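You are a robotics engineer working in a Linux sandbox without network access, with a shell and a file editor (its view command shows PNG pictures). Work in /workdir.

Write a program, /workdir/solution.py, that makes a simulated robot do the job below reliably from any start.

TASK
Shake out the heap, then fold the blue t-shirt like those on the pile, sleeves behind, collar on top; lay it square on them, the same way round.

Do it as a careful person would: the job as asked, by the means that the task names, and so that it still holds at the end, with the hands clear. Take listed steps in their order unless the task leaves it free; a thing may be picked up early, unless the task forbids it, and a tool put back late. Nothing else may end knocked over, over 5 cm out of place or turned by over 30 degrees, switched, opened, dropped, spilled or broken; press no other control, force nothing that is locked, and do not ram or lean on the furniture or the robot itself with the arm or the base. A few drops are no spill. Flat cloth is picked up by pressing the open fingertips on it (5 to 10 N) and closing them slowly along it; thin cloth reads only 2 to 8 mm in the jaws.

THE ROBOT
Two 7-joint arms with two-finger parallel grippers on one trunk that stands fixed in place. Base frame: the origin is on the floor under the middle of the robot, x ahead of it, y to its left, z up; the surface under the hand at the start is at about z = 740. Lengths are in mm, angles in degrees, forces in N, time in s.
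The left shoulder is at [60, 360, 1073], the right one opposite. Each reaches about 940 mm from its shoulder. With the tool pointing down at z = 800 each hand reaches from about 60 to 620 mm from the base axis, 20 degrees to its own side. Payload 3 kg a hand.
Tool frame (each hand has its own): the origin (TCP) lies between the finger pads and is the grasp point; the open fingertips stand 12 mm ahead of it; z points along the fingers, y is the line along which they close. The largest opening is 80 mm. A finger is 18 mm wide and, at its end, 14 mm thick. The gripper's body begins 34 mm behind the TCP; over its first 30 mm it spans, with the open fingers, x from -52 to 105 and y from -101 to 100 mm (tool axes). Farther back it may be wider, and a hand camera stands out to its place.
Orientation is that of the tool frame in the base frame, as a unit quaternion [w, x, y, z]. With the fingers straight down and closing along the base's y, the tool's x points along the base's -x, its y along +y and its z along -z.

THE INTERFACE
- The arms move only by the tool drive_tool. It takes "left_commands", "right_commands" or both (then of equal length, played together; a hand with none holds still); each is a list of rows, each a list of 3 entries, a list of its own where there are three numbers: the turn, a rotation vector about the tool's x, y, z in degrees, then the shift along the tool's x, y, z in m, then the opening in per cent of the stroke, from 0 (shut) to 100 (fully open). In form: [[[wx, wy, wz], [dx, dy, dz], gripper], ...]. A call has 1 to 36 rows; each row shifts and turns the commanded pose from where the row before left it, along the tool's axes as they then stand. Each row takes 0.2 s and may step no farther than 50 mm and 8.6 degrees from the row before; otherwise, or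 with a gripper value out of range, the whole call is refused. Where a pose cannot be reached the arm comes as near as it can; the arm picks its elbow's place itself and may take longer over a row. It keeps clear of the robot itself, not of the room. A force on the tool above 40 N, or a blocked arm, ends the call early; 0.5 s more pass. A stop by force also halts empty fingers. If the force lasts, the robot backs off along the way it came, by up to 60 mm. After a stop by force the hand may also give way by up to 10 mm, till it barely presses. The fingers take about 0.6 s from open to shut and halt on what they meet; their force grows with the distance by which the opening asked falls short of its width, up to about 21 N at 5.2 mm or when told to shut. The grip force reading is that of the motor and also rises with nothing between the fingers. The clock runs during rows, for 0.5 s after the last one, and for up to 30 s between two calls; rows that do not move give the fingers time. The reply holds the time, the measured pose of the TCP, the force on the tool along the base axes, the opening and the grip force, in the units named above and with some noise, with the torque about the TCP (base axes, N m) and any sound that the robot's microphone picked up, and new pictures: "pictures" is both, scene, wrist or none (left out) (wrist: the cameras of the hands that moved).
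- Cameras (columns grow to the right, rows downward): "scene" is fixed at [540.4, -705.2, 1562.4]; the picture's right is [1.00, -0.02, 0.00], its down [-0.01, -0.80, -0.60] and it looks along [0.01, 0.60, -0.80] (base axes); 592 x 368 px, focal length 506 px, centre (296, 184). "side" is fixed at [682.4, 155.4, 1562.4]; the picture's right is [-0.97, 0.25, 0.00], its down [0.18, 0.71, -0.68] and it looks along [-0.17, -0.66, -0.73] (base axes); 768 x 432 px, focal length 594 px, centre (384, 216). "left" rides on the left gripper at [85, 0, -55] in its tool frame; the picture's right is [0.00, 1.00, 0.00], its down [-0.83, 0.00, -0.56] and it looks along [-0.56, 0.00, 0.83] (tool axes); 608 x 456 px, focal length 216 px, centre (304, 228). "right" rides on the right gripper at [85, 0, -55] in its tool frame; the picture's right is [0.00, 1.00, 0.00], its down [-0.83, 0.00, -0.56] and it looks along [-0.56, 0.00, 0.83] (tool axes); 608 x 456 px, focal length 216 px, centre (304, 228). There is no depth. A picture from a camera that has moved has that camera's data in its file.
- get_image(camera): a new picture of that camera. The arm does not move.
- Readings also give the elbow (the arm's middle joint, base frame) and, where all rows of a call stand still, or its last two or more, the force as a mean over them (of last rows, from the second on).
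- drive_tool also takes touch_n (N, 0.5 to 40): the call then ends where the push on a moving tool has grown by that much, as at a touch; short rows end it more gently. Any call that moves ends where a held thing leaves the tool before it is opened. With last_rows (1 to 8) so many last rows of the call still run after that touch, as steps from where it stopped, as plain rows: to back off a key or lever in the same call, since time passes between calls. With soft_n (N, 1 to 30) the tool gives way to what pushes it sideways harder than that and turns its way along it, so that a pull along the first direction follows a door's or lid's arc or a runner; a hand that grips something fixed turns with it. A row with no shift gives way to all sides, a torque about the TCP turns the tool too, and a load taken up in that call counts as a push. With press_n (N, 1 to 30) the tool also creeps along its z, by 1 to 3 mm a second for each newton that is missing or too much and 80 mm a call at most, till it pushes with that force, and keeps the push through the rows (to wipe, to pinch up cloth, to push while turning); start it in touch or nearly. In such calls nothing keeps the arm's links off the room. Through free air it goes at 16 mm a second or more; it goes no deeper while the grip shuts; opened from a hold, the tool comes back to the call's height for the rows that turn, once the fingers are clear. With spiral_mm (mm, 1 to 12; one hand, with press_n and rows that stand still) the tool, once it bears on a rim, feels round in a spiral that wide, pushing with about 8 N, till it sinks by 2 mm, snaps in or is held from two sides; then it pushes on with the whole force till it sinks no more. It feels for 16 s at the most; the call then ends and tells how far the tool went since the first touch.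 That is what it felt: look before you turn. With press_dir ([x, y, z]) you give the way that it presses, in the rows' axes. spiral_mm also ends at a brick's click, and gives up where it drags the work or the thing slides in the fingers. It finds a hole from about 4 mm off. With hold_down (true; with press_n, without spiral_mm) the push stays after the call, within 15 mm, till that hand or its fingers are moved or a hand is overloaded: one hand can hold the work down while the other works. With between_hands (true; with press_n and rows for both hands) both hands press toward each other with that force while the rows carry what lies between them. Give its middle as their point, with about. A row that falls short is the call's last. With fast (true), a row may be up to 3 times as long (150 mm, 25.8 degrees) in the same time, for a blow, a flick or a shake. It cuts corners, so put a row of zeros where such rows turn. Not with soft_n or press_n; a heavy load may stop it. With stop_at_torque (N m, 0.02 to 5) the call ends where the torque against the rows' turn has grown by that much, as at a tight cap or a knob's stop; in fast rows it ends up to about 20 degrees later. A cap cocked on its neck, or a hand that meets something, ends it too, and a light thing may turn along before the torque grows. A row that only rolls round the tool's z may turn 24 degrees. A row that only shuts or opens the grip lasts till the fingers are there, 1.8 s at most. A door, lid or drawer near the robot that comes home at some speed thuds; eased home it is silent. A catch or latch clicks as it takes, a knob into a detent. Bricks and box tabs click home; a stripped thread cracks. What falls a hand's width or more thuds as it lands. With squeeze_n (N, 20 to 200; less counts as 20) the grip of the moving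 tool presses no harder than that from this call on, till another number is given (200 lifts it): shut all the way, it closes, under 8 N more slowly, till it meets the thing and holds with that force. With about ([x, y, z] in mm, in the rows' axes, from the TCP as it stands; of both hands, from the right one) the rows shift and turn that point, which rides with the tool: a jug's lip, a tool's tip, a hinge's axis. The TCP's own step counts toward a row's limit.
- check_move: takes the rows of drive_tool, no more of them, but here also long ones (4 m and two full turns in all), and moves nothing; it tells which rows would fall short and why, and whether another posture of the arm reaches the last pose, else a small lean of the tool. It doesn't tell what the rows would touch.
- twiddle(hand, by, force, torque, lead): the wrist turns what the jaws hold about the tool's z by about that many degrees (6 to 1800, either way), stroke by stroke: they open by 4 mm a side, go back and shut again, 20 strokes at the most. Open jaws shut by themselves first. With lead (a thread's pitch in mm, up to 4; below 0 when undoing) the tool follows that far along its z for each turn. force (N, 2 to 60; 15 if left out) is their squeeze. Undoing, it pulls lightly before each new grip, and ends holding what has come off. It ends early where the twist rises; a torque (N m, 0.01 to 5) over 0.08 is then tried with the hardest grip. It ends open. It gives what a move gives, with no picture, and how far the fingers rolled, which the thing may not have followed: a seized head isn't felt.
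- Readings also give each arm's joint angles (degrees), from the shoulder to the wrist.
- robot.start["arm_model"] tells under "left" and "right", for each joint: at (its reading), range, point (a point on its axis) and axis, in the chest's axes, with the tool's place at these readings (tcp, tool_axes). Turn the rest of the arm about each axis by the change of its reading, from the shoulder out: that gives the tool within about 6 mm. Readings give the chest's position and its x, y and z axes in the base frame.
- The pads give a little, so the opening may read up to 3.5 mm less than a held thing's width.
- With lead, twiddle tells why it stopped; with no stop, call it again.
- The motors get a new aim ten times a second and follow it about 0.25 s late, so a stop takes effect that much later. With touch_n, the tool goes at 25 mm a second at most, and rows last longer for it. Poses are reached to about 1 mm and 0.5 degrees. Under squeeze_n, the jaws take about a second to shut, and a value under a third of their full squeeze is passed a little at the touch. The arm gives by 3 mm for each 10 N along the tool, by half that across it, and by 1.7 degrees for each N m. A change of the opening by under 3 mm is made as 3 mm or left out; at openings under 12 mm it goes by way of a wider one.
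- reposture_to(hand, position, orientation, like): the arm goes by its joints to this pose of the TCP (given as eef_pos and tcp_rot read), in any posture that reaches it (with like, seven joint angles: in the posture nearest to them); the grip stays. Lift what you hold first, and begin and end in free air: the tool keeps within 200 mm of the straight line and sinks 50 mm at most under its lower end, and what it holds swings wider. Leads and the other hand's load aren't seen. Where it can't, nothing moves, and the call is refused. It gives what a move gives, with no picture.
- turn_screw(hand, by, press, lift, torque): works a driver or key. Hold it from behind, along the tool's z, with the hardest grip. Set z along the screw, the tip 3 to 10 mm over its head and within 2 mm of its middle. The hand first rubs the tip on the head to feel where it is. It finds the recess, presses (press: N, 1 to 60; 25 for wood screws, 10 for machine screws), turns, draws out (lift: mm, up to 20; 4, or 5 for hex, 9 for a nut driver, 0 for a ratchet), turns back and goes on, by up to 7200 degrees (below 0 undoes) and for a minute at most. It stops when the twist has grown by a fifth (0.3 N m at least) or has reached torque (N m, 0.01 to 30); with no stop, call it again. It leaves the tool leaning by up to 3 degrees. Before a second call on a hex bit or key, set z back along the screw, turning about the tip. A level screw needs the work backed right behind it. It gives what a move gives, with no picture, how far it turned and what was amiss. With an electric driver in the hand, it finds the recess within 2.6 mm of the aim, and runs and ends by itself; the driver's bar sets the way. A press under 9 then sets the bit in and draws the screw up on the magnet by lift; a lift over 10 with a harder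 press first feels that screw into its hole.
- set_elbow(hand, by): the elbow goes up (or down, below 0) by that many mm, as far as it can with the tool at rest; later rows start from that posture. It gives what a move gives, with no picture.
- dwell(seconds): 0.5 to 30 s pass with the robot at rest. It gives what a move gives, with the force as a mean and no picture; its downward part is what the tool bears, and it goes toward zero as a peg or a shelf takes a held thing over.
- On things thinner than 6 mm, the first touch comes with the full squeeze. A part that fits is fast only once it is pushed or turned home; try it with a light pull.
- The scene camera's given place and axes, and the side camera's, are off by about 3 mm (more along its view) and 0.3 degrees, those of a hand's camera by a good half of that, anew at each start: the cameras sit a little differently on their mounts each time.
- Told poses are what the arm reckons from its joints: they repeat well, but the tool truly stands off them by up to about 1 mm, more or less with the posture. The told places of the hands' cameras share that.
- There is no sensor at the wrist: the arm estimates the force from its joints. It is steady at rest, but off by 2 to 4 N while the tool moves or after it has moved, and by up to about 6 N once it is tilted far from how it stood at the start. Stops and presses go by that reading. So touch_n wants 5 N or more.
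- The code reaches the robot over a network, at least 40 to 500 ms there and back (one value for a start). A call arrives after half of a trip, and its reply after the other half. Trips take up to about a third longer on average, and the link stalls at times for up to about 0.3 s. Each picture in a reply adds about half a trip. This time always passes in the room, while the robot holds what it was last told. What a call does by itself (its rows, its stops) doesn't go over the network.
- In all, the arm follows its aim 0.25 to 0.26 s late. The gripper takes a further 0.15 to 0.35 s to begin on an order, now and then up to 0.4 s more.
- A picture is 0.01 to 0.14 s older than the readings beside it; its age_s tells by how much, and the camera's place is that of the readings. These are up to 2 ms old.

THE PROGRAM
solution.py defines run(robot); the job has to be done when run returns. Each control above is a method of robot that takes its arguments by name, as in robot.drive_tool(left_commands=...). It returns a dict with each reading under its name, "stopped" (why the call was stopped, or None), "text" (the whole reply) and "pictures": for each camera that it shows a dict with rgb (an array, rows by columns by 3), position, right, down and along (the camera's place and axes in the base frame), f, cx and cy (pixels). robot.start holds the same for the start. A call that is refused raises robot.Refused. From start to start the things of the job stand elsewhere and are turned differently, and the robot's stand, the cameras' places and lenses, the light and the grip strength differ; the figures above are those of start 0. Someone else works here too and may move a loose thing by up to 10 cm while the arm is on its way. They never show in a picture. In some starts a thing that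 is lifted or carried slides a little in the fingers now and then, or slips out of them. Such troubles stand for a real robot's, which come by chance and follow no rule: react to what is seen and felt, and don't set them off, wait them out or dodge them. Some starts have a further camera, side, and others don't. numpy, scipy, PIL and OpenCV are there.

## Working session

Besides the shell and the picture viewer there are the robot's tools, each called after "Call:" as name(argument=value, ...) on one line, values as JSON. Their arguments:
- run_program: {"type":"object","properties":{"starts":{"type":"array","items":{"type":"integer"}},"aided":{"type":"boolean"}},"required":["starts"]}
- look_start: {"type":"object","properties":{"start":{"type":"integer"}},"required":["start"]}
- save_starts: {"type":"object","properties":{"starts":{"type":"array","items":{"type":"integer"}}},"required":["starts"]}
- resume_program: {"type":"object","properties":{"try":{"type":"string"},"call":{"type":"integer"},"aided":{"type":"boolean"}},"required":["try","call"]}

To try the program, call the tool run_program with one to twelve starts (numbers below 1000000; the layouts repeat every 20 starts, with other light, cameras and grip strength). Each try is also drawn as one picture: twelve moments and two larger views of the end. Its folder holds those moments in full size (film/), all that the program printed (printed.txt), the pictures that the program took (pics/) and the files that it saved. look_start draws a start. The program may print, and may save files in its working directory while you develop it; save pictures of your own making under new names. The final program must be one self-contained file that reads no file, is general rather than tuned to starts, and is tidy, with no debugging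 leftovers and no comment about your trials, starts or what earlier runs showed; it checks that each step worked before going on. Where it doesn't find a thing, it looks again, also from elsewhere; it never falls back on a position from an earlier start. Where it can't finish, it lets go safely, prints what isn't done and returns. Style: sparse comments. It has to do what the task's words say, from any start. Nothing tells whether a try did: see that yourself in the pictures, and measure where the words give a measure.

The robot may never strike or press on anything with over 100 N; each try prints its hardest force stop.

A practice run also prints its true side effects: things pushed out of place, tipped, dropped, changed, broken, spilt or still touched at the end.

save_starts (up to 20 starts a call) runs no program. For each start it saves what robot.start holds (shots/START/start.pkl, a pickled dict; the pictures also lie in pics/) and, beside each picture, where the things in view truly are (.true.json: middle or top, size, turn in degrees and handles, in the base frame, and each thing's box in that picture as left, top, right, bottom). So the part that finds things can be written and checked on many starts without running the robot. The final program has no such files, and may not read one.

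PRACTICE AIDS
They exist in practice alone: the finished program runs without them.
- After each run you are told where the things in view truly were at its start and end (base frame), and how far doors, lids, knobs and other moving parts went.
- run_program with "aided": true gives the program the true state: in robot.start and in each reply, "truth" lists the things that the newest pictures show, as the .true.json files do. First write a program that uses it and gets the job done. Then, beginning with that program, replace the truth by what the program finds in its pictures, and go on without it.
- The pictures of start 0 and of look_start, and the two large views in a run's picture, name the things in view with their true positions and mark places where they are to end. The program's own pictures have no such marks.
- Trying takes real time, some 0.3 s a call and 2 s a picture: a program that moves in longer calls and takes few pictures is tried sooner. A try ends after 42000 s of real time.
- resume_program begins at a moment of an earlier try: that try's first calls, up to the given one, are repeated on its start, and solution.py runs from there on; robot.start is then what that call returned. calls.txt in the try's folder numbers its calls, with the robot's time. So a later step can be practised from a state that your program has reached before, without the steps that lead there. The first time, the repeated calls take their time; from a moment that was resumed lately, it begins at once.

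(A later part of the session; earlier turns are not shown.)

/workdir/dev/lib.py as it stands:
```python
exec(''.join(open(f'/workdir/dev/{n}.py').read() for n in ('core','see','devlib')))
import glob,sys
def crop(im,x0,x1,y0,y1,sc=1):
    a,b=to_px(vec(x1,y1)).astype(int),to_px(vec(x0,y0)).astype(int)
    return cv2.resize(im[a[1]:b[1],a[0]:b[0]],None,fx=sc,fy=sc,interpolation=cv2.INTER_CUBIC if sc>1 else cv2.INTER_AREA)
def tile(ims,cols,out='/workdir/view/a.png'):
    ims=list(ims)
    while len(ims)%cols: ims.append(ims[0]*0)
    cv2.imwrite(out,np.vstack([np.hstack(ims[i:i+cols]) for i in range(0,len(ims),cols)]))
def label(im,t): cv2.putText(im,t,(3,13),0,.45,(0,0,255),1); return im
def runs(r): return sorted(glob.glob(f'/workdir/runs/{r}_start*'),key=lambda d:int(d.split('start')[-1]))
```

Call:
run_program(starts=[2404,2426,2443,2468,2482,2514,2527,2552,2576,2598,2613,2630], aided=true)

```text
start 2404: the program ran to its end; ended at 484 s after 155 calls; force stops 0; side effects: night tee is still touched; picture: runs/019_start2404/film.png
truly, at the start (base frame, mm): blue t-shirt middle [650.0, -313.0, 775.0], its own corners (two of the hem, then the upper outer ends) [[643.0, -357.0, 741.0], [623.0, -307.0, 742.0], [640.0, -197.0, 741.0], [708.0, -353.0, 741.0]], the middle of its top edge [651.0, -283.0, 796.0], 18% lying open; folded pink t-shirt middle [597.0, 127.0, 771.0], turned -85.0 degrees; folded yellow t-shirt middle [601.0, 131.0, 750.0], turned -86.0 degrees
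truly, at the end (base frame, mm): blue t-shirt middle [592.0, 128.0, 957.0], its own corners (two of the hem, then the upper outer ends) [[580.0, 147.0, 848.0], [561.0, 109.0, 882.0], [593.0, 128.0, 951.0], [604.0, 86.0, 939.0]], the middle of its top edge [591.0, 136.0, 839.0], 10% lying open; folded pink t-shirt middle [597.0, 127.0, 771.0], turned -85.0 degrees; folded yellow t-shirt middle [601.0, 131.0, 750.0], turned -86.0 degrees; washing basket middle [879.0, 92.0, 770.0], turned -87.0 degrees

start 2426: the program ran to its end; ended at 485 s after 144 calls; force stops 0; side effects: night tee is still touched; picture: runs/019_start2426/film.png
truly, at the start (base frame, mm): blue t-shirt middle [650.0, -287.0, 775.0], its own corners (two of the hem, then the upper outer ends) [[657.0, -243.0, 741.0], [677.0, -293.0, 742.0], [659.0, -403.0, 741.0], [592.0, -247.0, 741.0]], the middle of its top edge [649.0, -317.0, 796.0], 19% lying open; folded pink t-shirt middle [598.0, 113.0, 771.0], turned -100.0 degrees; folded yellow t-shirt middle [599.0, 107.0, 750.0], turned -101.0 degrees
truly, at the end (base frame, mm): blue t-shirt middle [494.0, -215.0, 749.0], its own corners (two of the hem, then the upper outer ends) [[672.0, -178.0, 758.0], [678.0, -190.0, 764.0], [434.0, -390.0, 741.0], [373.0, -194.0, 757.0]], the middle of its top edge [298.0, -196.0, 742.0], 52% lying open; folded pink t-shirt middle [598.0, 113.0, 771.0], turned -100.0 degrees; folded yellow t-shirt middle [599.0, 107.0, 750.0], turned -101.0 degrees; washing basket middle [889.0, 110.0, 770.0], turned -83.0 degrees

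start 2443: the program ran to its end; ended at 277 s after 95 calls; force stops 0; side effects: none; picture: runs/019_start2443/film.png
truly, at the start (base frame, mm): blue t-shirt middle [647.0, -259.0, 772.0], its own corners (two of the hem, then the upper outer ends) [[726.0, -255.0, 741.0], [654.0, -264.0, 741.0], [598.0, -161.0, 741.0], [702.0, -336.0, 741.0]], the middle of its top edge [563.0, -237.0, 745.0], 21% lying open; folded pink t-shirt middle [589.0, 163.0, 771.0], turned -88.0 degrees; folded yellow t-shirt middle [592.0, 164.0, 750.0], turned -89.0 degrees
truly, at the end (base frame, mm): blue t-shirt middle [574.0, 163.0, 797.0], its own corners (two of the hem, then the upper outer ends) [[662.0, 230.0, 785.0], [638.0, 98.0, 788.0], [584.0, 210.0, 800.0], [612.0, 132.0, 802.0]], the middle of its top edge [705.0, 168.0, 782.0], 30% lying open; folded pink t-shirt middle [589.0, 163.0, 771.0], turned -88.0 degrees; folded yellow t-shirt middle [592.0, 164.0, 750.0], turned -89.0 degrees

start 2468: the program ran to its end; ended at 357 s after 115 calls; force stops 0; side effects: none; picture: runs/019_start2468/film.png
truly, at the start (base frame, mm): blue t-shirt middle [650.0, -313.0, 775.0], its own corners (two of the hem, then the upper outer ends) [[643.0, -357.0, 741.0], [623.0, -307.0, 742.0], [640.0, -197.0, 741.0], [708.0, -353.0, 741.0]], the middle of its top edge [651.0, -283.0, 796.0], 18% lying open; folded pink t-shirt middle [628.0, 79.0, 771.0], turned -82.0 degrees; folded yellow t-shirt middle [632.0, 85.0, 750.0], turned -83.0 degrees; washing basket middle [891.0, 92.0, 770.0], turned -90.0 degrees
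truly, at the end (base frame, mm): blue t-shirt middle [611.0, 65.0, 796.0], its own corners (two of the hem, then the upper outer ends) [[676.0, 121.0, 792.0], [695.0, 70.0, 790.0], [617.0, 86.0, 786.0], [640.0, 40.0, 797.0]], the middle of its top edge [723.0, 96.0, 783.0], 27% lying open; folded pink t-shirt middle [634.0, 70.0, 771.0], turned -73.0 degrees; folded yellow t-shirt middle [632.0, 85.0, 750.0], turned -83.0 degrees; washing basket middle [891.0, 92.0, 770.0], turned -90.0 degrees

start 2482: the program ran to its end; ended at 300 s after 95 calls; force stops 0; side effects: none; picture: runs/019_start2482/film.png
truly, at the start (base frame, mm): blue t-shirt middle [647.0, -309.0, 772.0], its own corners (two of the hem, then the upper outer ends) [[726.0, -305.0, 741.0], [654.0, -314.0, 741.0], [598.0, -211.0, 741.0], [702.0, -386.0, 741.0]], the middle of its top edge [563.0, -287.0, 745.0], 21% lying open; folded pink t-shirt middle [588.0, 101.0, 771.0], turned -83.0 degrees; folded yellow t-shirt middle [592.0, 107.0, 750.0], turned -84.0 degrees
truly, at the end (base frame, mm): blue t-shirt middle [569.0, 102.0, 796.0], its own corners (two of the hem, then the upper outer ends) [[645.0, 160.0, 785.0], [633.0, 52.0, 799.0], [614.0, 134.0, 792.0], [600.0, 73.0, 807.0]], the middle of its top edge [696.0, 136.0, 783.0], 29% lying open; folded pink t-shirt middle [588.0, 101.0, 771.0], turned -83.0 degrees; folded yellow t-shirt middle [592.0, 107.0, 750.0], turned -84.0 degrees

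start 2514: the program ran to its end; ended at 303 s after 83 calls; force stops 0; side effects: none; picture: runs/019_start2514/film.png
truly, at the start (base frame, mm): blue t-shirt middle [650.0, -313.0, 775.0], its own corners (two of the hem, then the upper outer ends) [[643.0, -357.0, 741.0], [623.0, -307.0, 742.0], [640.0, -197.0, 741.0], [708.0, -353.0, 741.0]], the middle of its top edge [651.0, -283.0, 796.0], 18% lying open; folded pink t-shirt middle [626.0, 113.0, 771.0], turned -99.0 degrees; folded yellow t-shirt middle [628.0, 106.0, 750.0], turned -100.0 degrees; washing basket middle [895.0, 91.0, 770.0], turned -90.0 degrees
truly, at the end (base frame, mm): blue t-shirt middle [600.0, 114.0, 799.0], its own corners (two of the hem, then the upper outer ends) [[703.0, 125.0, 791.0], [671.0, 77.0, 784.0], [603.0, 140.0, 791.0], [628.0, 67.0, 816.0]], the middle of its top edge [721.0, 99.0, 783.0], 25% lying open; folded pink t-shirt middle [626.0, 113.0, 771.0], turned -99.0 degrees; folded yellow t-shirt middle [628.0, 106.0, 750.0], turned -100.0 degrees; washing basket middle [895.0, 91.0, 770.0], turned -90.0 degrees

start 2527: the program ran to its end; ended at 218 s after 71 calls; force stops 0; side effects: none; picture: runs/019_start2527/film.png
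truly, at the start (base frame, mm): blue t-shirt middle [650.0, -237.0, 775.0], its own corners (two of the hem, then the upper outer ends) [[657.0, -194.0, 741.0], [677.0, -244.0, 742.0], [659.0, -353.0, 741.0], [592.0, -198.0, 741.0]], the middle of its top edge [649.0, -267.0, 796.0], 19% lying open; folded pink t-shirt middle [589.0, 181.0, 771.0], turned -85.0 degrees; folded yellow t-shirt middle [594.0, 185.0, 750.0], turned -86.0 degrees
truly, at the end (base frame, mm): blue t-shirt middle [462.0, -196.0, 753.0], its own corners (two of the hem, then the upper outer ends) [[352.0, -107.0, 766.0], [429.0, -245.0, 750.0], [433.0, -181.0, 757.0], [467.0, -212.0, 756.0]], the middle of its top edge [346.0, -183.0, 742.0], 30% lying open; folded pink t-shirt middle [589.0, 181.0, 771.0], turned -85.0 degrees; folded yellow t-shirt middle [594.0, 185.0, 750.0], turned -86.0 degrees; washing basket middle [882.0, 148.0, 770.0], turned -86.0 degrees

start 2552: the program ran to its end; ended at 312 s after 94 calls; force stops 0; side effects: none; picture: runs/019_start2552/film.png
truly, at the start (base frame, mm): blue t-shirt middle [647.0, -209.0, 772.0], its own corners (two of the hem, then the upper outer ends) [[726.0, -205.0, 741.0], [654.0, -214.0, 741.0], [598.0, -111.0, 741.0], [702.0, -286.0, 741.0]], the middle of its top edge [563.0, -187.0, 745.0], 21% lying open; folded pink t-shirt middle [592.0, 178.0, 771.0], turned -94.0 degrees; folded yellow t-shirt middle [594.0, 175.0, 750.0], turned -95.0 degrees; washing basket middle [891.0, 200.0, 770.0], turned -97.0 degrees
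truly, at the end (base frame, mm): blue t-shirt middle [569.0, 173.0, 797.0], its own corners (two of the hem, then the upper outer ends) [[669.0, 248.0, 801.0], [636.0, 110.0, 785.0], [590.0, 205.0, 794.0], [596.0, 142.0, 803.0]], the middle of its top edge [698.0, 178.0, 783.0], 28% lying open; folded pink t-shirt middle [592.0, 178.0, 771.0], turned -94.0 degrees; folded yellow t-shirt middle [594.0, 175.0, 750.0], turned -95.0 degrees

start 2576: the program ran to its end; ended at 279 s after 82 calls; force stops 0; side effects: none; picture: runs/019_start2576/film.png
truly, at the start (base frame, mm): blue t-shirt middle [650.0, -313.0, 775.0], its own corners (two of the hem, then the upper outer ends) [[643.0, -357.0, 741.0], [623.0, -307.0, 742.0], [640.0, -197.0, 741.0], [708.0, -353.0, 741.0]], the middle of its top edge [651.0, -283.0, 796.0], 18% lying open; folded pink t-shirt middle [596.0, 108.0, 771.0], turned -60.0 degrees; folded yellow t-shirt middle [597.0, 106.0, 750.0], turned -61.0 degrees
truly, at the end (base frame, mm): blue t-shirt middle [583.0, 109.0, 797.0], its own corners (two of the hem, then the upper outer ends) [[630.0, 207.0, 789.0], [675.0, 125.0, 785.0], [587.0, 142.0, 793.0], [630.0, 108.0, 804.0]], the middle of its top edge [674.0, 168.0, 784.0], 27% lying open; folded pink t-shirt middle [596.0, 108.0, 771.0], turned -60.0 degrees; folded yellow t-shirt middle [597.0, 106.0, 750.0], turned -61.0 degrees; washing basket middle [880.0, 101.0, 770.0], turned -87.0 degrees

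start 2598: the program ran to its end; ended at 281 s after 95 calls; force stops 0; side effects: none; picture: runs/019_start2598/film.png
truly, at the start (base frame, mm): blue t-shirt middle [650.0, -287.0, 775.0], its own corners (two of the hem, then the upper outer ends) [[657.0, -243.0, 741.0], [677.0, -293.0, 742.0], [659.0, -403.0, 741.0], [592.0, -247.0, 741.0]], the middle of its top edge [649.0, -317.0, 796.0], 19% lying open; folded pink t-shirt middle [623.0, 99.0, 771.0], turned -87.0 degrees; folded yellow t-shirt middle [627.0, 102.0, 750.0], turned -88.0 degrees
truly, at the end (base frame, mm): blue t-shirt middle [612.0, 95.0, 797.0], its own corners (two of the hem, then the upper outer ends) [[710.0, 153.0, 790.0], [682.0, 72.0, 794.0], [613.0, 89.0, 791.0], [624.0, 80.0, 810.0]], the middle of its top edge [728.0, 103.0, 783.0], 28% lying open; folded pink t-shirt middle [623.0, 99.0, 771.0], turned -87.0 degrees; folded yellow t-shirt middle [627.0, 102.0, 750.0], turned -88.0 degrees; washing basket middle [893.0, 95.0, 770.0], turned -90.0 degrees

start 2613: the program ran to its end; ended at 186 s after 62 calls; force stops 0; side effects: none; picture: runs/019_start2613/film.png
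truly, at the start (base frame, mm): blue t-shirt middle [647.0, -309.0, 772.0], its own corners (two of the hem, then the upper outer ends) [[726.0, -305.0, 741.0], [654.0, -314.0, 741.0], [598.0, -211.0, 741.0], [702.0, -386.0, 741.0]], the middle of its top edge [563.0, -287.0, 745.0], 21% lying open; folded pink t-shirt middle [624.0, 120.0, 771.0], turned -114.0 degrees; folded yellow t-shirt middle [624.0, 124.0, 750.0], turned -115.0 degrees; washing basket middle [908.0, 80.0, 770.0], turned -90.0 degrees
truly, at the end (base frame, mm): blue t-shirt middle [491.0, -254.0, 745.0], its own corners (two of the hem, then the upper outer ends) [[691.0, -219.0, 756.0], [713.0, -368.0, 752.0], [394.0, -462.0, 741.0], [396.0, -273.0, 755.0]], the middle of its top edge [289.0, -232.0, 742.0], 75% lying open; folded pink t-shirt middle [624.0, 120.0, 771.0], turned -114.0 degrees; folded yellow t-shirt middle [624.0, 124.0, 750.0], turned -115.0 degrees; washing basket middle [908.0, 80.0, 770.0], turned -90.0 degrees; desk chair middle [878.0, -250.0, 400.0], turned -90.0 degrees

start 2630: the program ran to its end; ended at 321 s after 95 calls; force stops 0; side effects: none; picture: runs/019_start2630/film.png
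truly, at the start (base frame, mm): blue t-shirt middle [647.0, -259.0, 772.0], its own corners (two of the hem, then the upper outer ends) [[726.0, -255.0, 741.0], [654.0, -264.0, 741.0], [598.0, -161.0, 741.0], [702.0, -336.0, 741.0]], the middle of its top edge [563.0, -237.0, 745.0], 21% lying open; folded pink t-shirt middle [613.0, 167.0, 771.0], turned -81.0 degrees; folded yellow t-shirt middle [616.0, 174.0, 750.0], turned -82.0 degrees
truly, at the end (base frame, mm): blue t-shirt middle [592.0, 167.0, 798.0], its own corners (two of the hem, then the upper outer ends) [[656.0, 195.0, 786.0], [667.0, 143.0, 796.0], [609.0, 202.0, 793.0], [620.0, 147.0, 814.0]], the middle of its top edge [717.0, 176.0, 783.0], 27% lying open; folded pink t-shirt middle [613.0, 167.0, 771.0], turned -81.0 degrees; folded yellow t-shirt middle [616.0, 174.0, 750.0], turned -82.0 degrees; washing basket middle [899.0, 172.0, 770.0], turned -88.0 degrees
```

```bash
cd /workdir && cat dev/t_stage.py && python3 dev/t_stage.py 019; grep -H MISHAP runs/019_*/log.txt; grep -c 'lifted clear' runs/019_*/log.txt; grep -c touch_n runs/019_*/log.txt
```

```text
exec(open('/workdir/dev/t_crease.py').read().split('def strip_of')[0])
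os.chdir('/tmp')
def seqs(d):
    fs=sorted(glob.glob(d+'/m*.png'))
    if fs: return [[Cloth(V2(f)) for f in fs[i-4:i+1]] for i,f in enumerate(fs) if 'strip' in f and all('side' in x for x in fs[i-4:i])]
    cs=[]
    for f in sorted(glob.glob(d+'/pics/*right.png')):
        p=load_pic(f)
        if p['position'][2]<1220: continue
        try: cs.append(Cloth(View(p)))
        except Exception: pass
    out=[]
    for i,c in enumerate(cs):
        try: b=Box(c.edge,0)
        except Exception: continue
        if i>4 and b.size[0]>390 and np.ptp(b.local(c.edge)[:,1])<215 and norm(cs[i-1].centre-c.centre)>2: out.append(cs[i-4:i+1])
    return out
rows=[]
for d in [d for r in sys.argv[1:] for d in runs(r)]:
    for s in seqs(d):
        F=flat_frame(s[0])
        if F is None: continue
        E=[]
        for c in s:
            p=F.local(c.edge); q=p[abs(p[:,0]-175)<5,1]; m=p[abs(p[:,0])<5,1]; E.append((q.max(),q.min(),m.max(),m.min()))
        E=np.array(E).round().astype(int)
        rows.append((E[4,0]-E[4,1],d.split('/')[-1][2:].replace('start',''),E,s))
rows.sort(key=lambda r:r[0])
for w,n,E,s in rows: print(w,n,'hemL',*E[:,0],'| hemR',*-E[:,1],'| mid',E[4,2],-E[4,3])
tile([label(crop(np.clip(c.views[0].rgb*(210/np.percentile(c.views[0].rgb[c.seen],80)),0,255).astype('u1')[...,::-1].copy(),250,740,-460,40,.75),n) for w,n,E,s in rows[:6]+rows[-2:] for c in s],10)
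138 9_2514 hemL 157 81 83 83 81 | hemR 161 153 151 57 57 | mid 94 72
141 9_2630 hemL 159 71 71 87 87 | hemR 160 158 158 52 54 | mid 103 75
144 9_2552 hemL 151 71 75 95 93 | hemR 159 161 161 55 51 | mid 105 76
145 9_2468 hemL 162 64 64 82 82 | hemR 161 162 161 63 63 | mid 99 79
146 9_2482 hemL 157 85 87 93 91 | hemR 159 152 152 55 55 | mid 92 81
154 9_2576 hemL 147 75 75 83 79 | hemR 157 157 157 75 75 | mid 91 83
156 9_2598 hemL 161 81 83 97 97 | hemR 160 148 148 59 59 | mid 94 93
162 9_2404 hemL 160 94 88 98 96 | hemR 157 151 151 66 66 | mid 86 99
165 9_2443 hemL 158 80 74 82 80 | hemR 158 171 171 102 85 | mid 94 83
172 9_2527 hemL 152 70 68 82 80 | hemR 162 180 182 98 92 | mid 87 85
runs/019_start2404/log.txt:MISHAP Mishap the shirt is not in view
runs/019_start2527/log.txt:MISHAP Mishap the folds are not neat
runs/019_start2613/log.txt:MISHAP Mishap the move was stopped: stopped in row 4 (right hand): the held thing left the tool; the commanded pose is now the measured one
runs/019_start2404/log.txt:0
runs/019_start2426/log.txt:0
runs/019_start2443/log.txt:0
runs/019_start2468/log.txt:0
runs/019_start2482/log.txt:0
runs/019_start2514/log.txt:0
runs/019_start2527/log.txt:0
runs/019_start2552/log.txt:0
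runs/019_start2576/log.txt:0
runs/019_start2598/log.txt:0
runs/019_start2613/log.txt:0
runs/019_start2630/log.txt:0
runs/019_start2404/log.txt:10
runs/019_start2426/log.txt:7
runs/019_start2443/log.txt:4
runs/019_start2468/log.txt:3
runs/019_start2482/log.txt:4
runs/019_start2514/log.txt:2
runs/019_start2527/log.txt:2
runs/019_start2552/log.txt:4
runs/019_start2576/log.txt:2
runs/019_start2598/log.txt:2
runs/019_start2613/log.txt:4
runs/019_start2630/log.txt:3
```

```bash
cd /workdir && cat dev/snaps.py dev/brief.py; ls runs/019_start2404 runs/019_start2426
```

```text
"""snaps.py RUN [starts] [-k pattern] : one row per start with its m*.png"""
exec(open('/workdir/dev/lib.py').read())
a=sys.argv[1:]; pat=''; sc=.5; box=(200,780,-620,120); cols=0
if '-k' in a: i=a.index('-k'); pat=a[i+1]; del a[i:i+2]
if '-s' in a: i=a.index('-s'); sc=float(a[i+1]); del a[i:i+2]
if '-c' in a: i=a.index('-c'); cols=int(a[i+1]); del a[i:i+2]
if '-b' in a: i=a.index('-b'); box=eval(a[i+1]); del a[i:i+2]
import re
rows=[]
for d in runs(a[0]):
    n=d.split('start')[-1]
    if a[1:] and n not in a[1:]: continue
    rows.append([label(crop(cv2.imread(f),*box,sc),n+' '+os.path.basename(f)[1:-4]) for f in sorted(glob.glob(d+'/m*.png')) if re.search(pat,os.path.basename(f))])
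rows=[r for r in rows if r]
if cols: tile([i for r in rows for i in r],cols)
else:
    n=max(map(len,rows)); tile([i for r in rows for i in r+[r[0]*0]*(n-len(r))],n)
import sys,glob,re
a=sys.argv[1:]
for d in sorted(glob.glob(f'/workdir/runs/{a[0]}_start*'),key=lambda d:int(re.findall(r'start(\d+)',d)[0])):
    n=d.split('start')[-1]
    if a[1:] and n not in a[1:]: continue
    out=[];t=0;c=0
    for l in open(d+'/log.txt'):
        l=l.strip()
        m=re.match(r'#(\d+) \[([\d.]+)',l)
        if m: c,t=int(m[1]),float(m[2]); continue
        if l.startswith(('#','shift','flat','pile')) or l=='print 0.0': continue
        if l.startswith('TEXT'):
            l=re.sub(r'"(left|right) joints allow[^"]*"(, )?','',l)
            if len(l)<10: continue
            l=l[:130]
        out.append(f'[{t:.0f}#{c}] {l[:130]}')
    print(n,'V%d'%(int(n.split('_')[0])//20%12),' | '.join(out)); print()
runs/019_start2404:
calls.txt
film
film.png
log.txt
m01_layout.png
m02_heap.png
m03_dragged.png
m04_layout.png
m05_heap.png
m06_dragged.png
m07_layout.png
m08_heap.png
m09_layout.png
m10_heap.png
m11_dragged.png
m12_layout.png
m13_heap.png
m14_dragged.png
m15_layout.png
m16_layout.png
m17_flat.png
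m18_side.png
m19_side.png
m20_side.png
m21_side.png
m22_strip.png
m23_half.png
pics
printed.txt
solution.py

runs/019_start2426:
calls.txt
film
film.png
log.txt
m01_layout.png
m02_heap.png
m03_dragged.png
m04_layout.png
m05_layout.png
m06_layout.png
m07_heap.png
m08_dragged.png
m09_layout.png
m10_layout.png
m11_heap.png
m12_dragged.png
m13_layout.png
m14_crosswise.png
m15_flat.png
m16_side.png
m17_side.png
m18_side.png
m19_side.png
pics
printed.txt
solution.py
```

```bash
cd /workdir && python3 dev/snaps.py 019 -k strip -s 1.3 -c 5 -b '(250,740,-400,-60)' && python3 dev/brief.py 019 2404 2426 2527 2613 2468
```

```text
2404 V0 [4#2] layout 71.2 False 0 | [14#5] TEXT ["stopped in row 5 (right hand): the force on the tool changed by as much as was asked; the commanded pose now lies on the ro | [41#14] TEXT ["stopped in row 6 (left hand): the force on the tool changed by as much as was asked; the commanded pose now lies on the row | [62#21] layout 32.1 False 0 | [115#38] layout 37.1 False 0 | [123#41] TEXT ["stopped in row 4 (right hand): the force on the tool changed by as much as was asked; the commanded pose now lies on the ro | [142#47] MISHAP Mishap the shirt is not in view | [153#51] layout 61.2 False 0 | [209#68] layout 22.7 False 0 | [217#71] TEXT ["stopped in row 5 (right hand): the force on the tool changed by as much as was asked; the commanded pose now lies on the ro | [261#86] layout 7.0 False 2 | [272#90] TEXT ["stopped in row 5 (right hand): the force on the tool changed by as much as was asked; the commanded pose now lies on the ro | [294#97] layout 11.0 True 2 | [361#117] sleeve 1 -87.8 194.1 13.9 89.7 | [414#132] sleeve -1 -82.6 -166.3 27.8 93.0 | [437#139] box [500.3, -231.7] 7.5 [432.6, 181.8] 8.3 | [452#145] neck -157.3 6.0 -216.3 | [464#148] box [454.7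, -232.1] 5.8 [215.4, 185.7] 1.8 | [484#155] TIME UP

2426 V1 [4#2] layout 82.7 False 0 | [14#5] TEXT ["stopped in row 6 (right hand): the force on the tool changed by as much as was asked; the commanded pose now lies on the ro | [41#14] TEXT ["stopped in row 7 (left hand): the force on the tool changed by as much as was asked; the commanded pose now lies on the row | [64#21] layout 10.8 False 2 | [97#31] layout 9.6 True 2 | [135#42] layout 11.7 False 1 | [144#45] TEXT ["stopped in row 4 (right hand): the force on the tool changed by as much as was asked; the commanded pose now lies on the ro | [194#60] layout 6.3 True 2 | [238#72] layout 12.7 True 1 | [248#75] TEXT ["stopped in row 5 (right hand): the force on the tool changed by as much as was asked; the commanded pose now lies on the ro | [299#90] layout 4.2 True 2 | [329#99] print 2088.0 | [424#123] sleeve 1 -94.7 167.5 16.2 89.4 | [469#139] sleeve -1 -54.2 -183.1 19.4 95.4 | [484#144] TIME UP

2468 V3 [4#2] layout 70.8 False 0 | [12#5] TEXT ["stopped in row 5 (right hand): the force on the tool changed by as much as was asked; the commanded pose now lies on the ro | [57#20] layout 22.5 False 0 | [65#23] TEXT ["stopped in row 5 (right hand): the force on the tool changed by as much as was asked; the commanded pose now lies on the ro | [115#39] layout 4.8 True 2 | [139#46] print 1952.0 | [221#70] sleeve 1 -59.3 207.1 7.4 89.6 | [267#85] sleeve -1 -90.4 -159.7 20.1 83.6 | [288#93] box [498.0, -228.9] -0.5 [432.7, 172.4] 3.0 | [306#99] neck -146.3 -6.7 -216.4 | [317#102] box [457.1, -234.5] -0.2 [217.8, 169.0] 10.7 | [357#115] end [[-9.1, 3.7], [6.0, 5.4]] box 1.2 [223.5, 186.3] 5.6 neck [109.3, -5.7] 99.5 565 [-58.8, 6.7] False [33.2, 36.6, 17.1, 37.1, 1

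2527 V6 [4#2] layout 81.8 False 0 | [12#5] TEXT ["stopped in row 5 (right hand): the force on the tool changed by as much as was asked; the commanded pose now lies on the ro | [55#20] layout 7.3 True 2 | [111#40] sleeve 1 -57.6 197.4 12.3 87.9 | [152#54] sleeve -1 -95.6 -204.4 8.8 91.2 | [180#62] box [494.8, -187.0] -4.0 [431.1, 171.4] 9.5 | [198#68] neck -163.5 -5.8 -215.5 | [218#71] box [451.7, -195.0] -8.5 [227.8, 205.9] 15.8 | [218#71] MISHAP Mishap the folds are not neat

2613 V10 [4#2] layout 79.7 False 0 | [13#5] TEXT ["stopped in row 6 (right hand): the force on the tool changed by as much as was asked; the commanded pose now lies on the ro | [63#20] layout 4.0 False 2 | [74#24] TEXT ["stopped in row 5 (right hand): the force on the tool changed by as much as was asked; the commanded pose now lies on the ro | [95#31] layout 9.3 True 2 | [152#50] sleeve 1 -72.4 211.7 5.2 88.3 | [186#62] TEXT ['stopped in row 4 (right hand): the held thing left the tool; the commanded pose is now the measured one', [[19.1, 5.4, 1.0, | [186#62] MISHAP Mishap the move was stopped: stopped in row 4 (right hand): the held thing left the tool; the commanded pose is now the mea
```

View /workdir/view/a.png

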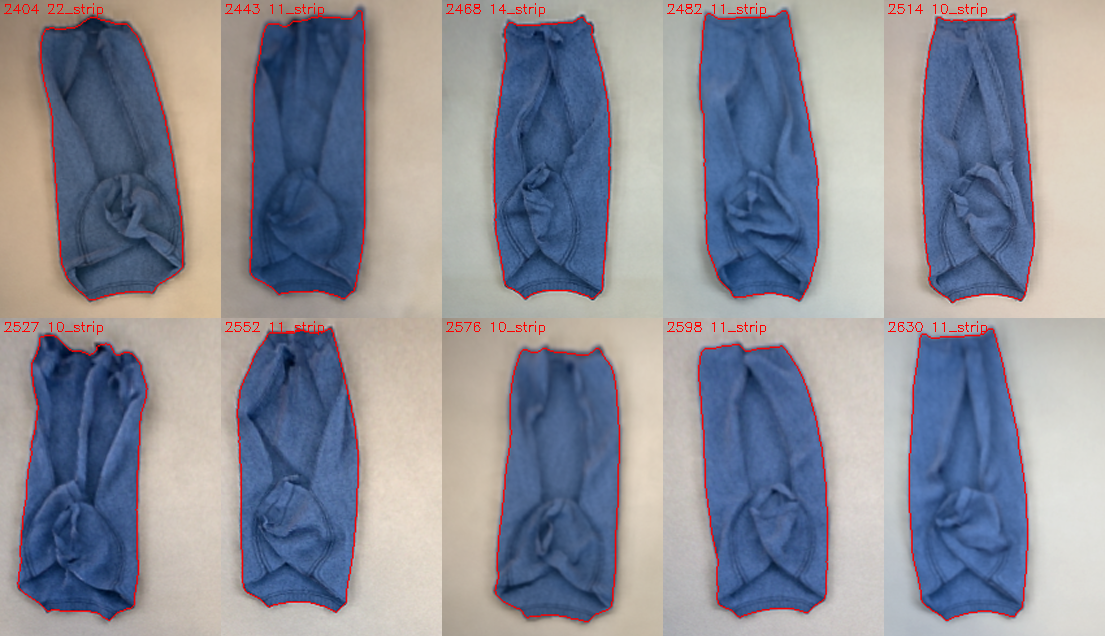

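```bash
cd /workdir && python3 dev/judge.py 019; cat dev/judge.py; grep -h '^end' runs/019_*/log.txt
```

```text
2404 size [391. 181.] beyond far/left/near/right [ -1. -35. -16. 249.] turn -49.1 bulge 66 collar -10 
2426 size [236. 134.] beyond far/left/near/right [  23. -283.   -2.  260.] turn 11.8 bulge 9 collar 20 
2443 size [242. 199.] beyond far/left/near/right [7. 9. 5. 8.] turn 2.7 bulge 5 collar -3 
2468 size [224. 186.] beyond far/left/near/right [ 1. -5. 12. 33.] turn 11.5 bulge 6 collar -5 
2482 size [245. 185.] beyond far/left/near/right [11. 15.  5. -9.] turn 4.4 bulge 7 collar 5 
2514 size [224. 172.] beyond far/left/near/right [-13.  -7.   7.  -4.] turn 1.2 bulge 4 collar -3 
2527 size [169. 135.] beyond far/left/near/right [-173. -322.   57.  333.] turn -29.7 bulge 19 collar -62 
2552 size [241. 188.] beyond far/left/near/right [ 9.  1.  6. 15.] turn 6.7 bulge 6 collar -1 
2576 size [222. 198.] beyond far/left/near/right [-6. 20. -7.  2.] turn 5.3 bulge 4 collar -7 
2598 size [222. 189.] beyond far/left/near/right [ 3. -1. -9.  9.] turn -0.9 bulge 4 collar 4 
2613 size [301. 173.] beyond far/left/near/right [ 122. -275.  -43.  301.] turn 3.6 bulge 27 collar 1 
2630 size [234. 179.] beyond far/left/near/right [ 1. -1.  4. -3.] turn -0.8 bulge 5 collar -8 
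"""judge.py RUN : last left-hand picture of each try, measured against the true pile of its layout"""
exec(open('/workdir/dev/lib.py').read())
ims=[]
for d in runs(sys.argv[1]):
    n=int(d.split('start')[-1])
    t=[x for x in json.load(open(f'/workdir/shots/{n%20}/pics/000_left.true.json'))['things'] if 'pink' in x['name']][0]
    pile=Frame(vec(*t['centre'][:2]),t['yaw']+90); size=vec(229,189)
    view=View(load_pic(sorted(glob.glob(d+'/pics/*left.png'))[-1]),PILE_TOP+10); cloth=Cloth(view)
    box,p=Box(cloth.edge,pile.angle),pile.local(cloth.edge)
    beyond=np.array([p.max(0),-p.min(0)])-size/2; neck,w=neckline(box.local(cloth.edge))
    print(n,'size',box.size.round(),'beyond far/left/near/right',beyond.ravel().round(),'turn %.1f bulge %.0f collar %.0f'%(box.angle-pile.angle,box.bulge,neck[1]),open(d+'/printed.txt').read())
    im=np.clip(view.rgb*(200/np.percentile(view.rgb[view.seen],80)),0,255).astype('u1')[...,::-1].copy()
    cv2.polylines(im,[to_px(np.array([pile.at(*(size/2*c)) for c in ((1,1),(1,-1),(-1,-1),(-1,1))])).round().astype('i4')],True,(0,255,0),1)
    o=pile.origin.round(-1); ims.append(label(crop(im,o[0]-160,o[0]+160,o[1]-160,o[1]+160,2.2),str(n)))
tile(ims,4)
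end [[7.4, 7.4], [3.5, 8.8]] box 2.0 [241.7, 199.2] 4.9 neck [119.6, -3.0] 106.2 566 [-47.1, 9.5] False [49.1, -14.1, 48.5, 32.9, 22.1, 12.6]
end [[-9.1, 3.7], [6.0, 5.4]] box 1.2 [223.5, 186.3] 5.6 neck [109.3, -5.7] 99.5 565 [-58.8, 6.7] False [33.2, 36.6, 17.1, 37.1, 13.8, 23.8]
end [[10.8, 9.3], [6.5, -2.8]] box 3.2 [244.7, 185.4] 6.8 neck [118.5, 5.5] 103.8 366 [-52.1, 25.2] False [60.1, 11.2, 66.1, 45.3, 35.2, 22.7]
end [[-10.5, -7.3], [3.6, -2.8]] box 0.6 [223.9, 172.1] 4.5 neck [111.0, -2.9] 105.2 472 [-57.3, 6.6] False [20.0, 42.2, 65.2, 29.9, 6.2, 12.2]
end [[8.9, 0.4], [6.5, 14.5]] box 5.6 [241.3, 188.4] 5.8 neck [116.9, -0.8] 104.7 442 [-54.8, 4.2] False [80.6, -1.7, 55.2, 38.3, 61.7, 3.5]
end [[-6.2, 18.0], [-7.8, 0.5]] box 4.5 [221.7, 197.8] 4.2 neck [106.7, -7.2] 102.2 509 [-60.3, 21.6] False [100.0, 31.1, 31.0, 27.9, 49.5, 30.1]
end [[2.0, 0.7], [-3.5, 10.0]] box -1.6 [222.2, 189.4] 4.2 neck [111.0, 4.1] 106.1 515 [-51.7, 21.9] False [55.7, 13.8, 16.8, 27.9, 17.6, 17.1]
end [[0.2, 1.4], [5.1, -2.6]] box -1.4 [234.1, 178.8] 5.0 neck [114.5, -8.4] 103.9 514 [-49.9, 14.2] False [28.6, 10.6, 32.7, 33.2, 15.6, 35.0]
```

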